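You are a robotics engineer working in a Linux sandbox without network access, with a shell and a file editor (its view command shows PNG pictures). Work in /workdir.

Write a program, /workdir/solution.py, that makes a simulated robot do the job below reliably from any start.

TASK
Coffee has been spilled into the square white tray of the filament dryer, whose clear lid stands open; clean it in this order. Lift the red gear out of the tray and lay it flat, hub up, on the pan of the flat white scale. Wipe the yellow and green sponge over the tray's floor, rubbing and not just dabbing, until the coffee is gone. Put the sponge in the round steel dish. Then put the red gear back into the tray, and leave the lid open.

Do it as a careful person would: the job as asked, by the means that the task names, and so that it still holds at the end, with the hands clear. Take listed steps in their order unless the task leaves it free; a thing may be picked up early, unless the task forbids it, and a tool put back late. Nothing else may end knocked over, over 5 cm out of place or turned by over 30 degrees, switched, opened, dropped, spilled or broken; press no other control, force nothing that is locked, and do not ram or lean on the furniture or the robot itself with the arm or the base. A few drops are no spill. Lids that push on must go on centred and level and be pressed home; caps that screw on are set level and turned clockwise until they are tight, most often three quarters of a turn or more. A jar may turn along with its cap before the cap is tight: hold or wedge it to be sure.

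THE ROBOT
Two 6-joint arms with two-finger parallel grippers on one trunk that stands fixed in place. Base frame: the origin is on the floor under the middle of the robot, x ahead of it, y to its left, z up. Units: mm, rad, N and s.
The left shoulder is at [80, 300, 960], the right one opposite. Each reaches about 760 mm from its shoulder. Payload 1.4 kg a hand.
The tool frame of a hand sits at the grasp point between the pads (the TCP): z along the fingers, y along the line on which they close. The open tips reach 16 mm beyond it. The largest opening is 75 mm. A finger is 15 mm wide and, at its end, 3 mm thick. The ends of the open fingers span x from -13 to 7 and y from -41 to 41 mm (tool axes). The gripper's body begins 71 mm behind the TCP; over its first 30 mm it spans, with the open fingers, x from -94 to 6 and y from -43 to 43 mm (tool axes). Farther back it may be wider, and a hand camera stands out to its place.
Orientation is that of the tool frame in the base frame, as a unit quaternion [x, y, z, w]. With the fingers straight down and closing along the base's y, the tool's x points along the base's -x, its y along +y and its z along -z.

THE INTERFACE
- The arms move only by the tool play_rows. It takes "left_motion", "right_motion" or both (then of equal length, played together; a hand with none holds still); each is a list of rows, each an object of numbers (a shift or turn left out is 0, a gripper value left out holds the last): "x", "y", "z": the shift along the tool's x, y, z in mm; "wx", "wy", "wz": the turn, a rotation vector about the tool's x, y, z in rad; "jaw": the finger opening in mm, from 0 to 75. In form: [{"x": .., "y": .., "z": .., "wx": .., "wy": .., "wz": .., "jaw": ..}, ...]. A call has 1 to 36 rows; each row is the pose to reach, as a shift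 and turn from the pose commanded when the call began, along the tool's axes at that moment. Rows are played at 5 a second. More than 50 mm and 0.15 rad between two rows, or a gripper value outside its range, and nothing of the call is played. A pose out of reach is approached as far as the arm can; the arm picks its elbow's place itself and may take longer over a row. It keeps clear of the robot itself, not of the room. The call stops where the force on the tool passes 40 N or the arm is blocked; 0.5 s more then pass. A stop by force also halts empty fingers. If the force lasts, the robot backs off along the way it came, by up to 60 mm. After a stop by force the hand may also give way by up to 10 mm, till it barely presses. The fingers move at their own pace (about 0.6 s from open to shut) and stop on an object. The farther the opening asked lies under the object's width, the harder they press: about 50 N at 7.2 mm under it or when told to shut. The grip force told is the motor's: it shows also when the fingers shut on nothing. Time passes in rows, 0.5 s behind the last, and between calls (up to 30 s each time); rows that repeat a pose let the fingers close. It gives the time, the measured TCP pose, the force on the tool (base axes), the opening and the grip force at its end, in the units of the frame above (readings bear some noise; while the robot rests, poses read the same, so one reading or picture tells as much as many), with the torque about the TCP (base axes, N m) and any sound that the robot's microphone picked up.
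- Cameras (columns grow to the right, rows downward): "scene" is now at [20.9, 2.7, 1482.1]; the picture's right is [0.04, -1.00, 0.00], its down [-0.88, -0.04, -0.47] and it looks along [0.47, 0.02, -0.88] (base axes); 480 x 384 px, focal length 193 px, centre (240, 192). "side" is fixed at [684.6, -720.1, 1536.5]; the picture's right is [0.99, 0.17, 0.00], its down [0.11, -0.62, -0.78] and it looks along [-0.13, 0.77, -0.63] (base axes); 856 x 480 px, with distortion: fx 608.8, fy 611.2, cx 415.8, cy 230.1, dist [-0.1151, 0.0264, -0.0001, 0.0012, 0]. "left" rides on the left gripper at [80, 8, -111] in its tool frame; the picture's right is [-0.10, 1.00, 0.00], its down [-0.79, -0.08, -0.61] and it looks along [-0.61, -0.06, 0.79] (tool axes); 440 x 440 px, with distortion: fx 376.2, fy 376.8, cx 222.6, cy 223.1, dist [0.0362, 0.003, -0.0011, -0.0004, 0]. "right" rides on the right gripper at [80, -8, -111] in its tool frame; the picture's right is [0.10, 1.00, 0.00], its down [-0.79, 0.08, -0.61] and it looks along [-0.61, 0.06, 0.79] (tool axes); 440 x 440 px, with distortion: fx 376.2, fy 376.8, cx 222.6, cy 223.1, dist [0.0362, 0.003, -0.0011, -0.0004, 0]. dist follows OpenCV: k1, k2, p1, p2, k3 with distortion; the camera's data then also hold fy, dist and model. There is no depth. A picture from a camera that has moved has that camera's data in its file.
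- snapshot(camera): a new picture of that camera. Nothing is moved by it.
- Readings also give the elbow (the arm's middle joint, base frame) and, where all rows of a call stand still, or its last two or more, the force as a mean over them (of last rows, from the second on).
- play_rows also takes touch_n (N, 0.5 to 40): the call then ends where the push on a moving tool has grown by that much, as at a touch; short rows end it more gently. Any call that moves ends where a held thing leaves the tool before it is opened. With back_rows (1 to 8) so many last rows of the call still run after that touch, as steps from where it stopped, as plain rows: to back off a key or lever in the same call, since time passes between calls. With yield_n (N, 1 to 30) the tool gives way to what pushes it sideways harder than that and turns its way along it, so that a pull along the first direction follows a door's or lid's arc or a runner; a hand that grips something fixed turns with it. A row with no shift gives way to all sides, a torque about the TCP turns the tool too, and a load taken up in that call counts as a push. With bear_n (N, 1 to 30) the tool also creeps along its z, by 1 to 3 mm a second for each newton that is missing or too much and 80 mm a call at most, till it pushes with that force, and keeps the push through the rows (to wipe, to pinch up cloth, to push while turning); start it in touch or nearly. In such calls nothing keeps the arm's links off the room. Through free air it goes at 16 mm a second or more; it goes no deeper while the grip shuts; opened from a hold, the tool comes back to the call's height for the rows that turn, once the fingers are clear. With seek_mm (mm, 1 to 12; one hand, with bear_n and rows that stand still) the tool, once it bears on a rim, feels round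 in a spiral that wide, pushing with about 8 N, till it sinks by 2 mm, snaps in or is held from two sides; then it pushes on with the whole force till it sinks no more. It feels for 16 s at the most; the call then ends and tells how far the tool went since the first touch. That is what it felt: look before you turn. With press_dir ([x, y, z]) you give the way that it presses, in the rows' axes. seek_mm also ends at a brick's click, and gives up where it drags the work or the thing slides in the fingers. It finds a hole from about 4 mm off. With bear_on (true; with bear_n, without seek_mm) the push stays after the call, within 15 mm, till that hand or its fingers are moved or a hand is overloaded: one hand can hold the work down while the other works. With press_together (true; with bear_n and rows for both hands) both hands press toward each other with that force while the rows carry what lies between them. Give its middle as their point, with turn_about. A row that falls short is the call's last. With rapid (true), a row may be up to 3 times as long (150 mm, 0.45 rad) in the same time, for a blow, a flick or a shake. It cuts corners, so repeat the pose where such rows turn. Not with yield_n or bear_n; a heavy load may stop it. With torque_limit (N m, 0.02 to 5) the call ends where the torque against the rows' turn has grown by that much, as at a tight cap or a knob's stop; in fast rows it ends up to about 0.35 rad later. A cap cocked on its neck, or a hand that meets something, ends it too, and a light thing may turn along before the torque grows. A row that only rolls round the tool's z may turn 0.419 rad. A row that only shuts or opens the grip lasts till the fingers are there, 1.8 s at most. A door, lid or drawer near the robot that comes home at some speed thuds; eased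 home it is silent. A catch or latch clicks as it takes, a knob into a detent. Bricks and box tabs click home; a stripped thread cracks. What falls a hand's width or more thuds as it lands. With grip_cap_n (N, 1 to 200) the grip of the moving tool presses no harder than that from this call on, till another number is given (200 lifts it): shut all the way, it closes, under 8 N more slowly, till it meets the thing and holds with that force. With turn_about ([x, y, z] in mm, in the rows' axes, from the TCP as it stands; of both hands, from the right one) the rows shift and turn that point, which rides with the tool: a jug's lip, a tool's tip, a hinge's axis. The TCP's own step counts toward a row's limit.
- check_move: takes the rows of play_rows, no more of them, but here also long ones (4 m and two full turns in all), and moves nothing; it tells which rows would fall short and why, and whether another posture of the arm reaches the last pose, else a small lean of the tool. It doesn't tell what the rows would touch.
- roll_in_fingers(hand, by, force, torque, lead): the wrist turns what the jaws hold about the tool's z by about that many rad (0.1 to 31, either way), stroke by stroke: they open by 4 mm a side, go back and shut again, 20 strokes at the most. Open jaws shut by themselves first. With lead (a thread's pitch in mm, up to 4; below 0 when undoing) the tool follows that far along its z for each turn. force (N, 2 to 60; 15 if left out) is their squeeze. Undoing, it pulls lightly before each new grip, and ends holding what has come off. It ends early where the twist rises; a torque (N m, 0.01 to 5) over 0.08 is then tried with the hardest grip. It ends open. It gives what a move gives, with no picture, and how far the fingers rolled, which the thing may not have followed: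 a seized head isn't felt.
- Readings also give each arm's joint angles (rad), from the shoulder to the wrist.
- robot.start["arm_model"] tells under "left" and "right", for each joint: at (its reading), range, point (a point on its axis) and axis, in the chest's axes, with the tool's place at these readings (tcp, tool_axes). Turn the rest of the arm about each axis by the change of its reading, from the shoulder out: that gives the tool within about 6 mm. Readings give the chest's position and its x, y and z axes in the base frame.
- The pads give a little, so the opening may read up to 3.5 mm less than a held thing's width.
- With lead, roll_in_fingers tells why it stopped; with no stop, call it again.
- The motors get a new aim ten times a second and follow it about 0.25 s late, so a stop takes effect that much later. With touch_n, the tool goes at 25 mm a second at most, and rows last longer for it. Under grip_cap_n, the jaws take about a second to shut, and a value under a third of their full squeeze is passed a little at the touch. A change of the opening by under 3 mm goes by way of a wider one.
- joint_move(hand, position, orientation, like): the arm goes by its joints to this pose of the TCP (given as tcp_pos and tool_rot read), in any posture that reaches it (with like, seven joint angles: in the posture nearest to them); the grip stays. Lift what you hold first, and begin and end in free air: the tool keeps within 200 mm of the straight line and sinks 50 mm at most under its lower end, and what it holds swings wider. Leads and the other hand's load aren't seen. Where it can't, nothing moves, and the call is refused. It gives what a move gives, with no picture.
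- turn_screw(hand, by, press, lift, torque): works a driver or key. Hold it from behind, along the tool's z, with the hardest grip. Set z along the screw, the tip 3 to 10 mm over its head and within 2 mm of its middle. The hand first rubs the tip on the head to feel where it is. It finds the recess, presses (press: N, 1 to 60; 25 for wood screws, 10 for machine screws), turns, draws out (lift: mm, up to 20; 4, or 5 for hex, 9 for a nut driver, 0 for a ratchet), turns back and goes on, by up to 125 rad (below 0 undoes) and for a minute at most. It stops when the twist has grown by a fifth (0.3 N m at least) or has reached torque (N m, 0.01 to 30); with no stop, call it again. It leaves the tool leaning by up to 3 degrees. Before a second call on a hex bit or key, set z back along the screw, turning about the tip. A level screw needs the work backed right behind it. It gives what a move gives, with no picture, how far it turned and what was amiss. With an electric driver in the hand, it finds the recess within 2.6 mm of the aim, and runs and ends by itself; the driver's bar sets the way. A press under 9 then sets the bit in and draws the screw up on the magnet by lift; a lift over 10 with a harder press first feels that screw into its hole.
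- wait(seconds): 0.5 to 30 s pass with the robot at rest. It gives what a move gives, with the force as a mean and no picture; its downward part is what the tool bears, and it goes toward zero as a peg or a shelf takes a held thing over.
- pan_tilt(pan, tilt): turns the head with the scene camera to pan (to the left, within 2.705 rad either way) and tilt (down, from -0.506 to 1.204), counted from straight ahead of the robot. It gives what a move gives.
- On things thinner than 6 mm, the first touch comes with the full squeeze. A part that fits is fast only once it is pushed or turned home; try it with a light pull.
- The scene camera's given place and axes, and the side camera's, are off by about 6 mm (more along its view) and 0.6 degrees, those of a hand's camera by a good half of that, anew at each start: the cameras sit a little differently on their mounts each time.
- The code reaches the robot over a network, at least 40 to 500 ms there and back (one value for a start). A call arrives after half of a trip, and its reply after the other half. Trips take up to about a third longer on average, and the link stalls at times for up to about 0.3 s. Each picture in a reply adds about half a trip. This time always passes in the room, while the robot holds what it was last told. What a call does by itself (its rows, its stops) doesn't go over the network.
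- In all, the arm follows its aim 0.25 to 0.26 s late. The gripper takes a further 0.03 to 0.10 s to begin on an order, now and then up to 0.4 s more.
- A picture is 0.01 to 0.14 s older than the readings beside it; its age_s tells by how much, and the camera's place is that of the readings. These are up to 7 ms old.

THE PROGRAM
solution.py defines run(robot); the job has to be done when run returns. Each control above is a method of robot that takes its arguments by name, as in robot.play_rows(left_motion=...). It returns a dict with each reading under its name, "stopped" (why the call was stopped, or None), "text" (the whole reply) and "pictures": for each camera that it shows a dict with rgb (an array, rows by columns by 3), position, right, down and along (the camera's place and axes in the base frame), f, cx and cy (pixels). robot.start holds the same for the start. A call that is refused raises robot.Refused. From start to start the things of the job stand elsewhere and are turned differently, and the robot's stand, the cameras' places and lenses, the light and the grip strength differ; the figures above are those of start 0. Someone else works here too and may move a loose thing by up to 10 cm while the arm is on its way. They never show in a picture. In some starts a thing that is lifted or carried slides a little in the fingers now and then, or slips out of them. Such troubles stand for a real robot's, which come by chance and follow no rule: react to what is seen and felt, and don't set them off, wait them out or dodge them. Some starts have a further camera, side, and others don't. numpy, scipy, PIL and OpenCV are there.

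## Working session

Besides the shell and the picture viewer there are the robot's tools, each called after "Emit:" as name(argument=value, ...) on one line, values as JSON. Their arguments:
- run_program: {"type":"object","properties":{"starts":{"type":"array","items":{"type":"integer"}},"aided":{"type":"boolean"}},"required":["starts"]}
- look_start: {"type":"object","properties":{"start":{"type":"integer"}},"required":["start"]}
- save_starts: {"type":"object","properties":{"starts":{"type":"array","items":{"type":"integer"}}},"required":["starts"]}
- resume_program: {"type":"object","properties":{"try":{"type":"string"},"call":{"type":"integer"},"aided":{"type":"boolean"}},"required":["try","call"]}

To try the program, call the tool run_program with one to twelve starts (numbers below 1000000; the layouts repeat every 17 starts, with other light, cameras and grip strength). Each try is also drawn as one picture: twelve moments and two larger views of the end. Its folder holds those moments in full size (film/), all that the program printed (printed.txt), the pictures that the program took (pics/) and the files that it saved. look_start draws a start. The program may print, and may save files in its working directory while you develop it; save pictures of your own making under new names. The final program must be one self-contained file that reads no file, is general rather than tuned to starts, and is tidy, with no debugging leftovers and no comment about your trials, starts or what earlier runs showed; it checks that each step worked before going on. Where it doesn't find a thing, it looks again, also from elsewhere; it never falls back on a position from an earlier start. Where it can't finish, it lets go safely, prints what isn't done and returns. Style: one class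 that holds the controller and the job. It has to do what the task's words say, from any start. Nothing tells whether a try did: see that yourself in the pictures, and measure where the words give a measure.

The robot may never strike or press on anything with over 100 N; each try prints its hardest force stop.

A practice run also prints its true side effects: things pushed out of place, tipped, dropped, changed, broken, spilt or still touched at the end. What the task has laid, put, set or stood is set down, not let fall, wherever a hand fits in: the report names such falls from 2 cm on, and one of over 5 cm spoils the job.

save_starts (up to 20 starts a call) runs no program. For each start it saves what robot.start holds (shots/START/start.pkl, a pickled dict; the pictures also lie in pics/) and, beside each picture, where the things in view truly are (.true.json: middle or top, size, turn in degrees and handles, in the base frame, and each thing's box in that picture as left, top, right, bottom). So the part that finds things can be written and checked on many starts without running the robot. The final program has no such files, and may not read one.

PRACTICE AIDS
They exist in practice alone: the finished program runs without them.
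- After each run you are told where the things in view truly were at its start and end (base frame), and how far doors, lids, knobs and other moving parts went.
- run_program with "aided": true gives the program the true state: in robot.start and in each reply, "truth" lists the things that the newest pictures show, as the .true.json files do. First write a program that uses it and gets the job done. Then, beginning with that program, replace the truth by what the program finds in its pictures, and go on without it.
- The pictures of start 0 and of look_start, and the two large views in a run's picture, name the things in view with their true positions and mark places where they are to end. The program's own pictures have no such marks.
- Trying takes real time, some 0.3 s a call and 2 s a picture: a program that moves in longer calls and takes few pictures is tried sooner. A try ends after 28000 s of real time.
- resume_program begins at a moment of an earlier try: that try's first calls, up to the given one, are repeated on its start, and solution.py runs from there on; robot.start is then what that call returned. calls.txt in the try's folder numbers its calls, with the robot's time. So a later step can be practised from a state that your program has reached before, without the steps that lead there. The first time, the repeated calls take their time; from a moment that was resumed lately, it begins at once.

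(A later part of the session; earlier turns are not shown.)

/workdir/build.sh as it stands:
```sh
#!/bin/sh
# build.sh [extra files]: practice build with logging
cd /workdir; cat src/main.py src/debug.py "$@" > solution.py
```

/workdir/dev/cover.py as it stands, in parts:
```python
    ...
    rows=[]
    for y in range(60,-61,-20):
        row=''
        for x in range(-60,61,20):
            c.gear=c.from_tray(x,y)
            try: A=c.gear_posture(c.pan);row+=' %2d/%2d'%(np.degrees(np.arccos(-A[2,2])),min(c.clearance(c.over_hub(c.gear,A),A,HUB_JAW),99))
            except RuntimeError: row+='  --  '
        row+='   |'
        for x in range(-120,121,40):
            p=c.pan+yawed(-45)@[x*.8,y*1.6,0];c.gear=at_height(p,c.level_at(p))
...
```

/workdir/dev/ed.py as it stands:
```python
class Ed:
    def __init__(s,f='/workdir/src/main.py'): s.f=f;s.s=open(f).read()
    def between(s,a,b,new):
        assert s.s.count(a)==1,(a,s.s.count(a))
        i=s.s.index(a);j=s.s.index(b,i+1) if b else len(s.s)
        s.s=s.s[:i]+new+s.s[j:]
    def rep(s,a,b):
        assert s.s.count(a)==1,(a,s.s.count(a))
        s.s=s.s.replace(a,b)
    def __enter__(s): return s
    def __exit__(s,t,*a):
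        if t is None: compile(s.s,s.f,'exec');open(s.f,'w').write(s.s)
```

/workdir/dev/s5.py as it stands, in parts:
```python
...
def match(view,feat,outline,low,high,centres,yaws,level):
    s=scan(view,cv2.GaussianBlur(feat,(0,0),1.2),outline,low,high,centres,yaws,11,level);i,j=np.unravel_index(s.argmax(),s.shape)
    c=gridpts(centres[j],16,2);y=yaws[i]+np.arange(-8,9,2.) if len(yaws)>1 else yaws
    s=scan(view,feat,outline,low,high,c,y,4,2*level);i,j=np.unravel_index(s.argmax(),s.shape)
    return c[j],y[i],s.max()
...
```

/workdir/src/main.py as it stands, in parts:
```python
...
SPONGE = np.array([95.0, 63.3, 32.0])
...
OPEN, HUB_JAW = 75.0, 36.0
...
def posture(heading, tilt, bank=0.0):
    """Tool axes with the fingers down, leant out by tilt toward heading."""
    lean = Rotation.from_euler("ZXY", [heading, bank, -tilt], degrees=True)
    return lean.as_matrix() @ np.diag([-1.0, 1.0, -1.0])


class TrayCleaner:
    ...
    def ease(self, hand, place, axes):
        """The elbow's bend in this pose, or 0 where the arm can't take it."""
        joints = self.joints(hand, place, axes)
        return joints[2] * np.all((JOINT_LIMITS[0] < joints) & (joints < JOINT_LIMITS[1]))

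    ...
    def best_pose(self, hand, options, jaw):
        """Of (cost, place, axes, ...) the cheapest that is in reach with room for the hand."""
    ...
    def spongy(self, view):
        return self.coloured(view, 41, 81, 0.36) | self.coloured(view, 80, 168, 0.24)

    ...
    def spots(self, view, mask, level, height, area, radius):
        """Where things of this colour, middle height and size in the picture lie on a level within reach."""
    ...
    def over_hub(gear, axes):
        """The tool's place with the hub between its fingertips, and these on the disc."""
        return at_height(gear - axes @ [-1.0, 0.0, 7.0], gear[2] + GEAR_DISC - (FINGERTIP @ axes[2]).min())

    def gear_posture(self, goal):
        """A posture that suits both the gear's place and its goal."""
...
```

```bash
cd /workdir && awk '/take_gear/{f=1} f' runs/019_start30006/log.txt | cut -c1-165 | head -42; for r in 30008 30009 30013; do echo == $r; awk '/lay_sponge/{f=1} f' runs/019_start$r/log.txt | grep -E "find gear|measure|take_gear<put_gear to" | cut -c1-130 | head -9; done
```

```text
21 37.4s l take_gear<put_gear to [536.,110.,890.] d 328.00 err [0.1,-0.9,-2.4] 0.30 F [-7.7,4.7,-1.] jaw 36.10 0.00 bend 0.50 
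22 snap left take_gear<put_gear
    measure [542.,101.7,810.9] [0.,0.,0.] 0.67 tool [8.7,-1.7,77.1]
23 40.0s l take_gear<put_gear to [540.,103.,860.] d 29.00 err [-0.5,0.,-1.2] 0.50 F [-7.4,3.7,-0.9] jaw 36.10 0.10 bend 0.49 
24 snap left take_gear<put_gear
    measure [541.6,101.2,810.3] [-0.1,0.2,-0.] 0.61 tool [7.4,-0.2,47.6]
25 42.5s l take_gear<put_gear to [540.,103.,846.] d 12.00 err [-1.2,1.3,-3.7] 0.50 F [2.2,-0.2,0.8] jaw 36.10 0.00 bend 0.55 
26 snap left take_gear<put_gear
    measure [542.,101.5,810.] [0.,-0.1,-0.] 0.44 tool [2.3,0.3,32.5]
27 45.1s l take_gear<put_gear to [540.,103.,835.] d 8.00 err [-1.8,1.5,-0.6] 0.90 F [6.3,-3.4,2.3] jaw 36.10 0.20 bend 0.55 
28 snap left take_gear<put_gear
    measure [542.7,103.,810.4] [-0.,-0.,-0.] 0.46 tool [0.5,1.9,24.]
29 47.7s l take_gear<put_gear to [541.,105.,835.] d 3.00 err [-1.1,0.7,0.9] 0.60 F [3.2,-1.5,-0.3] jaw 36.10 0.10 bend 0.55 
30 snap left take_gear<put_gear
    measure [543.4,103.7,810.7] [0.1,-0.2,-0.] 0.44 tool [1.4,1.3,25.6]
    grip 31 0 0.20 0.00 [542.1,104.4,842.5] 
32 52.8s l let_go<put_gear to [542.,104.,843.] d 0.00 err [3.2,-0.8,11.9] 0.80 F [-5.7,1.9,-0.2] jaw 0.20 0.10 bend 0.49 
    grip 33 36.00 36.30 0.10 [544.9,103.,854.3] 
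34 57.1s l rise<park to [545.,103.,890.] d 36.00 err [-0.9,-0.4,4.7] 0.30 F [-3.,0.7,-3.] jaw 36.30 0.10 bend 0.48 
35 60.3s l park<let_go to [303.,326.,956.] d 334.00 err [0.4,1.4,3.4] 0.40 F [3.5,-1.2,1.] jaw 36.30 0.20 bend 1.65 
36 snap scene on_pan<put_gear
    spot_pan [369.8,155.5,778.] 45.00
37 snap scene find<nearest
    find gear [543.9,101.9,809.]
    best_pose 12.00 [542.2,103.6,835.7] head -44.00 tilt 12.00 gap 20.76 bend 0.54
38 65.9s l take_gear<put_gear to [537.,109.,890.] d 327.00 err [0.5,-1.2,-3.8] 0.40 F [-6.3,3.9,-1.7] jaw 36.30 0.10 bend 0.52 
39 snap left take_gear<put_gear
    measure [542.8,100.2,811.2] [-0.,0.3,-0.] 0.67 tool [9.2,-2.4,75.3]
40 68.7s l take_gear<put_gear to [541.,102.,860.] d 27.00 err [1.8,0.6,1.8] 0.60 F [-3.8,1.9,0.] jaw 36.30 0.00 bend 0.52 
41 snap left take_gear<put_gear
    measure [542.7,100.1,810.9] [-0.,0.3,-0.] 0.67 tool [10.4,-2.3,49.8]
42 71.5s l take_gear<put_gear to [541.,102.,847.] d 15.00 err [-2.4,0.8,-2.8] 0.60 F [-7.6,3.,-0.6] jaw 36.30 0.00 bend 0.53 
43 73.3s l take_gear<put_gear to [541.,102.,847.] d 4.00 err [-0.7,0.6,-3.] 0.60 F [-3.9,1.9,0.1] jaw 36.30 0.00 bend 0.49 
44 snap left take_gear<put_gear
    measure [543.1,101.6,810.6] [-0.1,0.,-0.] 0.49 tool [4.,1.5,32.9]
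45 76.0s l take_gear<put_gear to [541.,103.,835.] d 8.00 err [2.4,-1.4,6.1] 0.30 F [5.4,-3.5,1.1] jaw 36.30 0.10 bend 0.50 
46 snap left take_gear<put_gear
    measure [543.3,102.4,811.2] [0.1,0.,-0.] 0.53 tool [7.,-0.1,29.3]
47 78.5s l take_gear<put_gear to [542.,104.,845.] d 5.00 err [-0.7,-1.6,1.] 0.50 F [6.5,-2.9,0.2] jaw 36.30 0.00 bend 0.48 
48 snap left take_gear<put_gear
    measure [543.5,102.2,811.3] [0.1,0.1,-0.] 0.50 tool [4.9,1.7,34.2]
49 81.2s l take_gear<put_gear to [542.,104.,836.] d 10.00 err [2.5,-1.1,7.7] 0.40 F [4.6,-2.1,0.8] jaw 36.30 0.00 bend 0.50 
== 30008
    find gear [385.9,172.3,778.]
93 167.8s l take_gear<put_gear to [379.,179.,890.] d 179.00 err [0.3,0.4,-2.3] 0.40 F [-2.5,0.8,0.2] jaw 35.50 0.00 bend 1.73 
    measure [387.1,172.4,777.4] [0.2,0.2,-0.] 1.00 tool [23.6,1.1,108.6]
95 169.9s l take_gear<put_gear to [385.,175.,860.] d 29.00 err [-1.3,1.3,-0.8] 0.50 F [0.3,0.1,1.7] jaw 35.50 0.00 bend 1.78 
96 171.9s l take_gear<put_gear to [385.,175.,826.] d 33.00 err [0.5,0.3,-0.9] 0.50 F [0.5,0.5,1.5] jaw 35.50 0.20 bend 1.83 
    measure [435.1,195.9,777.1] [0.1,0.1,0.] 0.86 tool [-4.7,50.2,51.8]
    find gear [434.,195.2,778.]
102 182.2s l take_gear<put_gear to [427.,202.,890.] d 195.00 err [1.2,-1.8,-2.6] 0.30 F [-4.2,0.4,-0.8] jaw 35.50 0.00 bend 1.54 
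    measure [436.5,197.4,777.4] [0.4,0.5,0.] 0.90 tool [26.6,4.1,107.4]
== 30009
    find gear [394.3,187.,778.]
95 142.7s l take_gear<put_gear to [387.,194.,890.] d 183.00 err [2.9,-1.5,-1.2] 0.20 F [-1.,1.2,1.] jaw 36.20 0.10 bend 1.68 
    measure [397.7,188.7,778.4] [0.1,0.2,0.] 0.93 tool [26.2,2.8,107.9]
97 144.2s l take_gear<put_gear to [395.,191.,860.] d 29.00 err [-0.8,-0.,0.] 0.50 F [0.,1.,2.4] jaw 36.20 0.00 bend 1.71 
98 146.0s l take_gear<put_gear to [395.,191.,827.] d 33.00 err [-1.4,0.7,-1.4] 0.60 F [-2.4,1.4,2.9] jaw 36.20 0.00 bend 1.78 
    measure [332.3,166.9,777.1] [-0.,-0.,-0.] 0.69 tool [40.7,-60.4,38.4]
    find gear [329.5,164.9,778.]
104 154.7s l take_gear<put_gear to [322.,172.,890.] d 171.00 err [-1.,-0.6,-2.9] 0.60 F [-0.1,0.9,0.8] jaw 36.20 0.00 bend 1.91 
    measure [330.9,165.9,778.4] [0.1,0.3,0.] 1.00 tool [22.7,3.2,107.2]
== 30013
    find gear [350.,218.2,778.]
93 152.1s l take_gear<put_gear to [343.,225.,890.] d 129.00 err [-0.2,-2.3,-3.8] 0.70 F [-1.6,0.6,0.4] jaw 36.50 0.20 bend 1.77 
    measure [354.5,215.8,775.3] [0.3,0.2,-0.] 1.00 tool [8.9,4.1,111.6]
95 153.8s l take_gear<put_gear to [353.,218.,860.] d 29.00 err [-0.2,0.2,-1.1] 0.80 F [-0.1,1.9,1.1] jaw 36.50 0.10 bend 1.78 
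96 155.7s l take_gear<put_gear to [353.,218.,824.] d 35.00 err [0.1,0.2,0.2] 0.90 F [0.1,1.3,2.3] jaw 36.50 0.10 bend 1.85 
    measure [279.1,165.9,776.4] [0.1,-0.1,0.] 0.54 tool [24.5,-88.4,44.6]
    find gear [274.2,166.3,778.]
102 165.1s l take_gear<put_gear to [267.,173.,890.] d 164.00 err [-1.4,1.2,-3.] 1.00 F [-0.1,-0.2,1.7] jaw 36.50 0.10 bend 1.98 
    measure [279.1,169.4,776.1] [0.2,0.4,0.] 1.00 tool [8.8,6.8,111.5]
```

```bash
cd /workdir && cat > dev/bend.py <<'EOF'
import re,glob,sys,numpy as np
np.set_printoptions(precision=1,suppress=True)
vec=lambda s:np.array([float(x) for x in s.split(',')])
R=[];G=[]
for f in sorted(sum((glob.glob(f'runs/{p}/log.txt') for p in sys.argv[1:]),[])):
    last=None
    for l in open(f):
        m=re.match(r'\d+ \S+ (\w) (\S+) to \[(.*?)\] d (\S+) err \[(.*?)\].* bend (\S+)',l)
        if m:
            last=(vec(m[3])+vec(m[5]),float(m[6]),m[2])
            if m[2].startswith('take_gear') and float(m[4])<40: R.append([float(m[6]),*vec(m[5])])
        m=re.match(r'    grip \d+ 0 (\S+) \S+ \[(.*?)\]',l)
        if m and last and last[2].startswith('take_gear'): G.append([last[1],*(vec(m[2])-last[0]),float(m[1])])
R=np.array(R);G=np.array(G)
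for a,b in((0,.52),(.52,.58),(.58,.65),(.65,.8),(.8,1.1),(1.1,3)):
    r=R[(R[:,0]>a)&(R[:,0]<=b)];g=G[(G[:,0]>a)&(G[:,0]<=b)]
    if len(r): print(a,b,len(r),'rms',np.sqrt((r[:,1:]**2).mean(0)),'max',abs(r[:,1:]).max(0),'| grip rise',g[:,3])
EOF
python dev/bend.py '01[2-9]*'; python - <<'EOF'
import pickle,numpy as np
np.set_printoptions(precision=4,suppress=True,linewidth=200)
L=pickle.load(open('/workdir/runs/019_start30006/log.pkl','rb'))
for t,r in L[21:56]:
    if 'left_tcp_pos' in r: print(t[:14].ljust(15),np.array(r['left_tcp_pos']),np.array(r['left_joint angles']),r['left_ft_force'],r['left_opening'])
EOF
```

```text
0 0.52 92 rms [1.7 1.1 4. ] max [ 5.1  3.3 12.5] | grip rise [ 3.   7.2  6.3  0.5 -0.5  0.6  0.4 -2.   0.7 -0.2 -0.2]
0.52 0.58 69 rms [1.6 1.1 3.3] max [3.8 2.5 9.2] | grip rise [-2.5 -0.9  0.   1.7  0.2 -1.3  0.  -0.1  2.7  0.6 -0.3 -0.4 -0.1  0.4
  0.1 -1.5  1.8 -0.1  3.4  6.6  2.5 -0.6 -1. ]
0.58 0.65 24 rms [1.8 1.2 4.2] max [4.3 2.6 9.6] | grip rise [-1.   0.   0.7  0.5 -0.2  0.5]
0.65 0.8 26 rms [1.3 1.1 1.2] max [3.4 2.4 3.3] | grip rise [ 0.3  0.1 -0.1  2.2  0.3  0.3  0.4  0.1 -0.7]
0.8 1.1 32 rms [1.4 0.9 2.4] max [4.5 2.2 6.4] | grip rise [-0.6  0.3  0.  -0.4 -1.7 -0.8]
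1.1 3 191 rms [1.  0.9 1.3] max [3.7 2.7 3.9] | grip rise [ 0.4  0.5  0.3  0.  -0.4  0.2 -0.3 -0.1  0.1  0.4  0.5 -0.2  0.1 -0.1
  0.3 -0.1  0.6  0.6  0.  -0.1  0.5 -0.3  0.5  0.4 -0.2  0.1  0.6 -0.2
  0.2  0.6 -0.5 -0.4  0.5  0.2  0.3  0.9  0.4  0.6  0.6  0.2 -0.6  0.4
  0.6  0.2  0.3]
21 take_gear<p  [523.4 103.2 891.7] [ 0.403  0.969  0.     0.738  1.204  1.478 -0.37 ] [-7.7, 4.7, -1.0] 36.1
23 take_gear<p  [527.2  97.8 862.1] [ 0.408  1.037  0.     0.726  1.169  1.475 -0.363] [-7.4, 3.7, -0.9] 36.1
25 take_gear<p  [526.1  98.5 846. ] [ 0.41   1.042  0.     0.78   1.119  1.482 -0.363] [2.2, -0.2, 0.8] 36.1
27 take_gear<p  [525.9  99.  837.8] [ 0.407  1.058  0.     0.782  1.112  1.475 -0.368] [6.3, -3.4, 2.3] 36.1
29 take_gear<p  [527.3  99.7 839.8] [ 0.405  1.054  0.     0.782  1.11   1.477 -0.368] [3.2, -1.5, -0.3] 36.1
31 grip<take_h  [529.5  98.8 846.3] [ 0.405  1.044  0.     0.777  1.11   1.478 -0.368] [2.4, -1.9, 0.1] 0.2
32 let_go<put_  [532.7  98.  858.2] [ 0.405  1.042  0.     0.731  1.141  1.478 -0.368] [-5.7, 1.9, -0.2] 0.2
33 grip<let_go  [532.3  97.4 858.1] [ 0.405  1.044  0.     0.731  1.143  1.478 -0.368] [-2.4, 1.5, -0.4] 36.3
34 rise<park    [531.4  97.  898.8] [ 0.408  0.967  0.     0.716  1.185  1.482 -0.368] [-3.0, 0.7, -3.0] 36.3
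35 park<let_go  [290.4 321.4 963.4] [-0.082 -0.003  0.     1.892  1.234  1.559 -0.098] [3.5, -1.2, 1.0] 36.3
38 take_gear<p  [524.7 102.  890.3] [ 0.403  0.958  0.     0.763  1.178  1.477 -0.37 ] [-6.3, 3.9, -1.7] 36.3
40 take_gear<p  [530.3  96.9 865.5] [ 0.408  1.016  0.     0.754  1.138  1.478 -0.363] [-3.8, 1.9, 0.0] 36.3
42 take_gear<p  [526.   97.  847.6] [ 0.414  1.047  0.     0.763  1.133  1.484 -0.367] [-7.6, 3.0, -0.6] 36.3
43 take_gear<p  [527.7  96.8 847.4] [ 0.41   1.065  0.     0.731  1.148  1.477 -0.365] [-3.9, 1.9, 0.1] 36.3
45 take_gear<p  [531.2  96.3 845.1] [ 0.408  1.066  0.     0.737  1.127  1.48  -0.365] [5.4, -3.5, 1.1] 36.3
47 take_gear<p  [528.3  96.9 849.6] [ 0.408  1.063  0.     0.726  1.152  1.475 -0.365] [6.5, -2.9, 0.2] 36.3
49 take_gear<p  [531.6  97.1 847.5] [ 0.407  1.063  0.     0.733  1.134  1.48  -0.365] [4.6, -2.1, 0.8] 36.3
51 take_gear<p  [529.3  97.6 840.6] [ 0.407  1.061  0.     0.764  1.114  1.477 -0.372] [-7.5, 2.0, -2.7] 36.3
53 grip<take_h  [531.8  97.  843.1] [ 0.407  1.059  0.     0.759  1.108  1.475 -0.372] [3.6, -1.5, 0.1] 14.5
55 rise<carry   [533.1  96.3 902.4] [ 0.408  0.97   0.     0.696  1.194  1.48  -0.372] [10.9, -5.1, 1.7] 14.5
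```

```bash
cd /workdir && for w in lay_gear lay_sponge; do echo $w; cat runs/01[4-9]*/log.txt | grep "let_go<$w to" | sed -E 's/.*err \[[^,]*,[^,]*,([^]]*)\].*bend ([0-9.]+).*/\1@\2/' | sort -g | tail -12 | tr '\n' ' '; echo; done
python - <<'EOF'
import sys;sys.path.insert(0,'dev')
from ed import Ed
with Ed() as e:
    e.between('    def gear_posture(self, goal):','        best = self.best_pose("left", options, HUB_JAW)','''    def gear_posture(self, goal):
        """A posture that suits both the gear's place and its goal; a bent elbow steers more finely."""
        options = []
        for swing in range(-45, 61, 15):
            for tilt in range(12, 54, 2):
                for bank in (0, 8):
                    axes = posture(self.tray_yaw + swing, tilt, bank)
                    places = [self.over_hub(point, axes) for point in (self.gear, goal)]
                    bend = min(self.ease("left", place, axes) for place in places)
                    cost = tilt + 2 * max(tilt - 38, 0) + abs(swing) / 3 + bank + 60 * max(0.85 - bend, 0)
                    if bend:
                        options.append((cost, places[0], axes))
''')
EOF
sed -i "s|row+=' %2d/%2d'%(np.degrees(np.arccos(-A\[2,2\])),min(c.clearance(c.over_hub(c.gear,A),A,HUB_JAW),99))|row+=' %2d/%2d/%.1f'%(np.degrees(np.arccos(-A[2,2])),min(c.clearance(c.over_hub(c.gear,A),A,HUB_JAW),99),c.ease('left',c.over_hub(c.gear,A),A))|g; s/range(60,-61,-20)/(60,45,20,-20,-60)/; s/range(-60,61,20)/(-60,-45,-20,20,60)/; s/range(-120,121,40)/(-100,0,80,120)/" dev/cover.py; python dev/cover.py
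```

```text
lay_gear
0.8@1.83 0.8@2.05 0.9@0.43 0.9@0.44 0.9@1.84 1.@0.53 1.1@0.51 1.6@0.45 2.4@0.38 2.7@0.66 2.8@0.39 3.3@0.51 
lay_sponge
1.4@0.52 1.6@0.51 1.6@0.60 1.7@0.39 2.@0.54 2.1@0.54 2.1@0.57 2.3@0.57 2.6@0.70 2.8@0.58 3.7@0.50 9.5@0.56 
layout 0 [566.  71. 809.] gear in tray [-45.  45.   0.] chest [-0.0, -0.1, 960.0]
 19/ 8/0.8 23/ 8/0.9 29/ 8/0.9 37/ 8/0.9 38/ 8/0.5   | 26/76/2.0 26/63/1.7 26/13/1.5 37/ 6/1.6
 21/16/0.9 24/20/0.8 29/20/0.9 37/19/0.8 37/ 9/0.5   | 26/94/2.0 26/74/1.8 26/27/1.5 37/ 6/1.7
 17/17/0.8 21/29/0.9 26/44/0.8 36/34/0.9 37/ 9/0.7   | 26/94/2.2 26/88/1.9 26/27/1.7 37/ 6/1.8
 14/19/0.8 17/31/0.9 24/44/0.9 31/41/0.9 37/ 9/0.7   | 26/94/2.3 26/88/2.1 26/27/1.8 37/ 6/1.9
 12/ 6/0.9 14/ 6/0.8 20/ 5/0.9 31/ 8/0.9 37/ 5/0.9   | 26/94/2.5 26/88/2.2 26/34/1.9 26/15/1.7
layout 1 [530.  35. 809.] gear in tray [-45.  45.   0.] chest [0.0, 0.1, 960.0]
 16/ 8/0.9 17/ 8/0.8 23/ 8/0.8 34/ 8/0.9 37/ 8/0.7   | 21/86/2.1 21/55/1.8 21/10/1.6 37/ 6/1.7
 15/18/0.9 17/20/0.8 24/20/0.8 34/19/0.9 37/ 9/0.7   | 21/99/2.1 21/67/1.9 21/23/1.6 37/ 6/1.8
 14/19/0.9 15/32/0.8 21/44/0.9 29/44/0.8 37/ 9/0.8   | 21/99/2.2 21/80/2.0 21/23/1.7 37/ 6/1.9
 12/19/0.9 14/33/0.9 20/44/0.9 27/44/0.8 37/ 9/0.9   | 21/99/2.4 21/80/2.1 21/23/1.8 37/ 6/2.0
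 12/ 6/1.0 12/ 6/0.9 17/ 5/0.9 27/ 7/0.9 37/ 8/0.9   | 21/99/2.4 21/80/2.1 21/29/1.8 21/13/1.7
layout 2 [495.  71. 809.] gear in tray [-45.  45.   0.] chest [0.1, -0.1, 959.9]
 12/ 6/1.1 12/ 6/1.0 14/ 8/0.9 21/ 8/0.8 31/ 8/0.9   | 12/94/2.1 12/37/1.8 20/ 9/1.7 37/ 6/1.9
 12/19/1.1 12/20/1.0 14/20/0.9 21/20/0.9 29/20/0.8   | 12/99/2.2 12/52/1.9 12/12/1.6 37/ 6/2.0
 12/19/1.2 12/34/1.1 12/45/0.9 20/44/0.9 27/19/0.8   | 12/99/2.3 12/60/2.0 12/12/1.7 37/ 6/2.1
 12/19/1.3 12/34/1.2 12/45/1.0 17/45/0.9 26/18/0.9   | 12/99/2.4 12/60/2.1 12/12/1.8 37/ 6/2.2
 12/ 6/1.3 12/ 6/1.2 12/ 6/1.1 14/ 6/0.8 24/ 5/0.9   | 12/99/2.4 12/60/2.1 12/20/1.8 12/ 9/1.7
layout 5 [601.  35. 809.] gear in tray [-45.  45.   0.] chest [-0.0, 0.2, 960.0]
 30/ 8/0.9 34/ 8/0.8 37/ 8/0.8 44/ 8/0.6 51/ 5/0.6   | 37/45/2.0 37/45/1.8 37/27/1.5 37/ 6/1.4
 31/11/0.9 36/19/0.9 37/23/0.8 42/19/0.6 51/ 5/0.6   | 37/63/2.1 37/63/1.8 37/39/1.6 37/ 6/1.4
 29/12/0.9 31/23/0.8 37/39/0.9 39/23/0.6 48/ 3/0.5   | 37/63/2.2 37/63/1.9 37/39/1.7 37/ 6/1.5
 26/14/0.9 27/26/0.8 34/42/0.9 37/31/0.6 45/ 4/0.6   | 37/63/2.4 37/63/2.1 37/39/1.8 37/ 6/1.7
 21/ 5/0.8 27/ 7/0.9 34/ 8/0.9 37/ 5/0.8 48/ 4/0.6   | 37/63/2.5 37/63/2.2 37/44/1.9 37/16/1.8
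layout 6 [636.  71. 809.] gear in tray [-45.  45.   0.] chest [-0.1, 0.1, 960.1]
 34/ 7/0.8 37/ 8/0.7 42/ 8/0.7 48/ 9/0.6  --     | 37/45/1.9 37/45/1.7 37/29/1.4 40/ 6/1.3
 36/ 8/0.7 37/15/0.8 38/22/0.6 46/13/0.5  --     | 37/63/2.0 37/63/1.7 37/32/1.5 40/ 6/1.4
 34/10/0.8 37/19/0.8 37/33/0.7 44/16/0.6 51/ 2/0.5   | 37/63/2.1 37/63/1.9 37/32/1.6 40/ 6/1.5
 29/12/0.9 34/22/0.9 37/39/0.8 39/23/0.6 51/ 5/0.7   | 37/63/2.3 37/63/2.0 37/32/1.8 40/ 6/1.7
 27/ 7/0.8 31/ 8/0.8 37/ 8/0.8 37/ 5/0.6 52/ 6/0.4   | 37/63/2.4 37/63/2.1 37/47/1.9 37/18/1.7
layout 7 [566.   0. 809.] gear in tray [-45.  45.   0.] chest [-0.2, 0.0, 960.0]
 25/ 8/0.8 29/ 8/0.9 36/ 8/0.9 39/ 8/0.7 50/ 4/0.7   | 31/61/2.1 31/61/1.8 31/17/1.5 37/ 6/1.5
 26/14/0.8 29/20/0.9 36/19/0.9 39/18/0.7 48/ 4/0.6   | 31/79/2.1 31/79/1.9 31/33/1.6 37/ 6/1.6
 24/15/0.8 27/26/0.9 34/42/0.9 37/31/0.7 45/ 4/0.6   | 31/79/2.2 31/79/1.9 31/33/1.7 37/ 6/1.7
 21/16/0.9 26/27/0.9 29/44/0.8 37/31/0.8 39/ 3/0.4   | 31/79/2.4 31/79/2.0 31/33/1.8 37/ 6/1.7
 20/ 5/0.9 23/ 7/0.9 30/ 8/0.9 37/ 8/0.8 39/ 3/0.5   | 31/79/2.4 31/79/2.1 31/40/1.8 31/16/1.7
layout 8 [530. 106. 809.] gear in tray [-45.  45.   0.] chest [-0.0, -0.1, 960.1]
 12/ 6/0.9 14/ 8/0.9 17/ 8/0.8 28/ 7/0.9 36/ 8/0.9   | 15/93/2.0 15/43/1.7 20/ 8/1.6 37/ 5/1.8
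 12/19/0.9 14/20/0.9 17/20/0.8 27/20/0.9 36/14/0.8   | 15/99/2.0 15/57/1.8 15/16/1.6 37/ 5/1.9
 12/19/1.0 12/34/0.9 15/45/0.9 24/44/0.8 34/19/0.9   | 15/99/2.2 15/68/1.9 15/16/1.7 37/ 5/2.0
 12/19/1.1 12/34/1.1 12/45/0.9 20/44/0.8 29/20/0.9   | 15/99/2.3 15/68/2.1 15/16/1.8 37/ 5/2.1
 12/ 6/1.2 12/ 6/1.2 12/ 6/1.0 17/ 5/0.9 27/ 7/0.8   | 15/99/2.5 15/68/2.2 15/23/1.9 15/11/1.8
```

```bash
cd /workdir && python - <<'EOF'
import sys;sys.path.insert(0,'dev')
from ed import Ed
with Ed() as e:
    e.rep('for goal in places + [places[-2], place]:','for goal in places + places[-2::-1] + [place]:')
    e.rep('''FINGER = np.vstack([np.linspace([5, 2, 16], [6, 11, -35], 6), np.linspace([6, 11, -35], [6, 24, -60], 4),
                    np.linspace([-3, 2, 16], [-45, 5, -35], 6), np.linspace([-45, 5, -35], [-70, 24, -60], 4)])''',
'''FINGER = np.vstack([np.linspace([5, 2, 16], [6, 11, -35], 6),
                    np.linspace([6, 11, -35], [6, 24, -60], 4),
                    np.linspace([-3, 2, 16], [-45, 5, -35], 6),
                    np.linspace([-45, 5, -35], [-70, 24, -60], 4)])''')
    e.rep('''        return self.spots(view, self.spongy(view), level, SPONGE[2] / 2, 1.1 * SPONGE[0] * SPONGE[1], SPONGE[0])''',
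'''        length, width, height = SPONGE
        return self.spots(view, self.spongy(view), level, height / 2, 1.1 * length * width, length)''')
EOF
./build.sh; python -c "print([(s,s%17) for s in (30018,30019,30020,30021,30022,30023,30027,30028,30029,30031)])"
```

```text
[(30018, 13), (30019, 14), (30020, 15), (30021, 16), (30022, 0), (30023, 1), (30027, 5), (30028, 6), (30029, 7), (30031, 9)]
```

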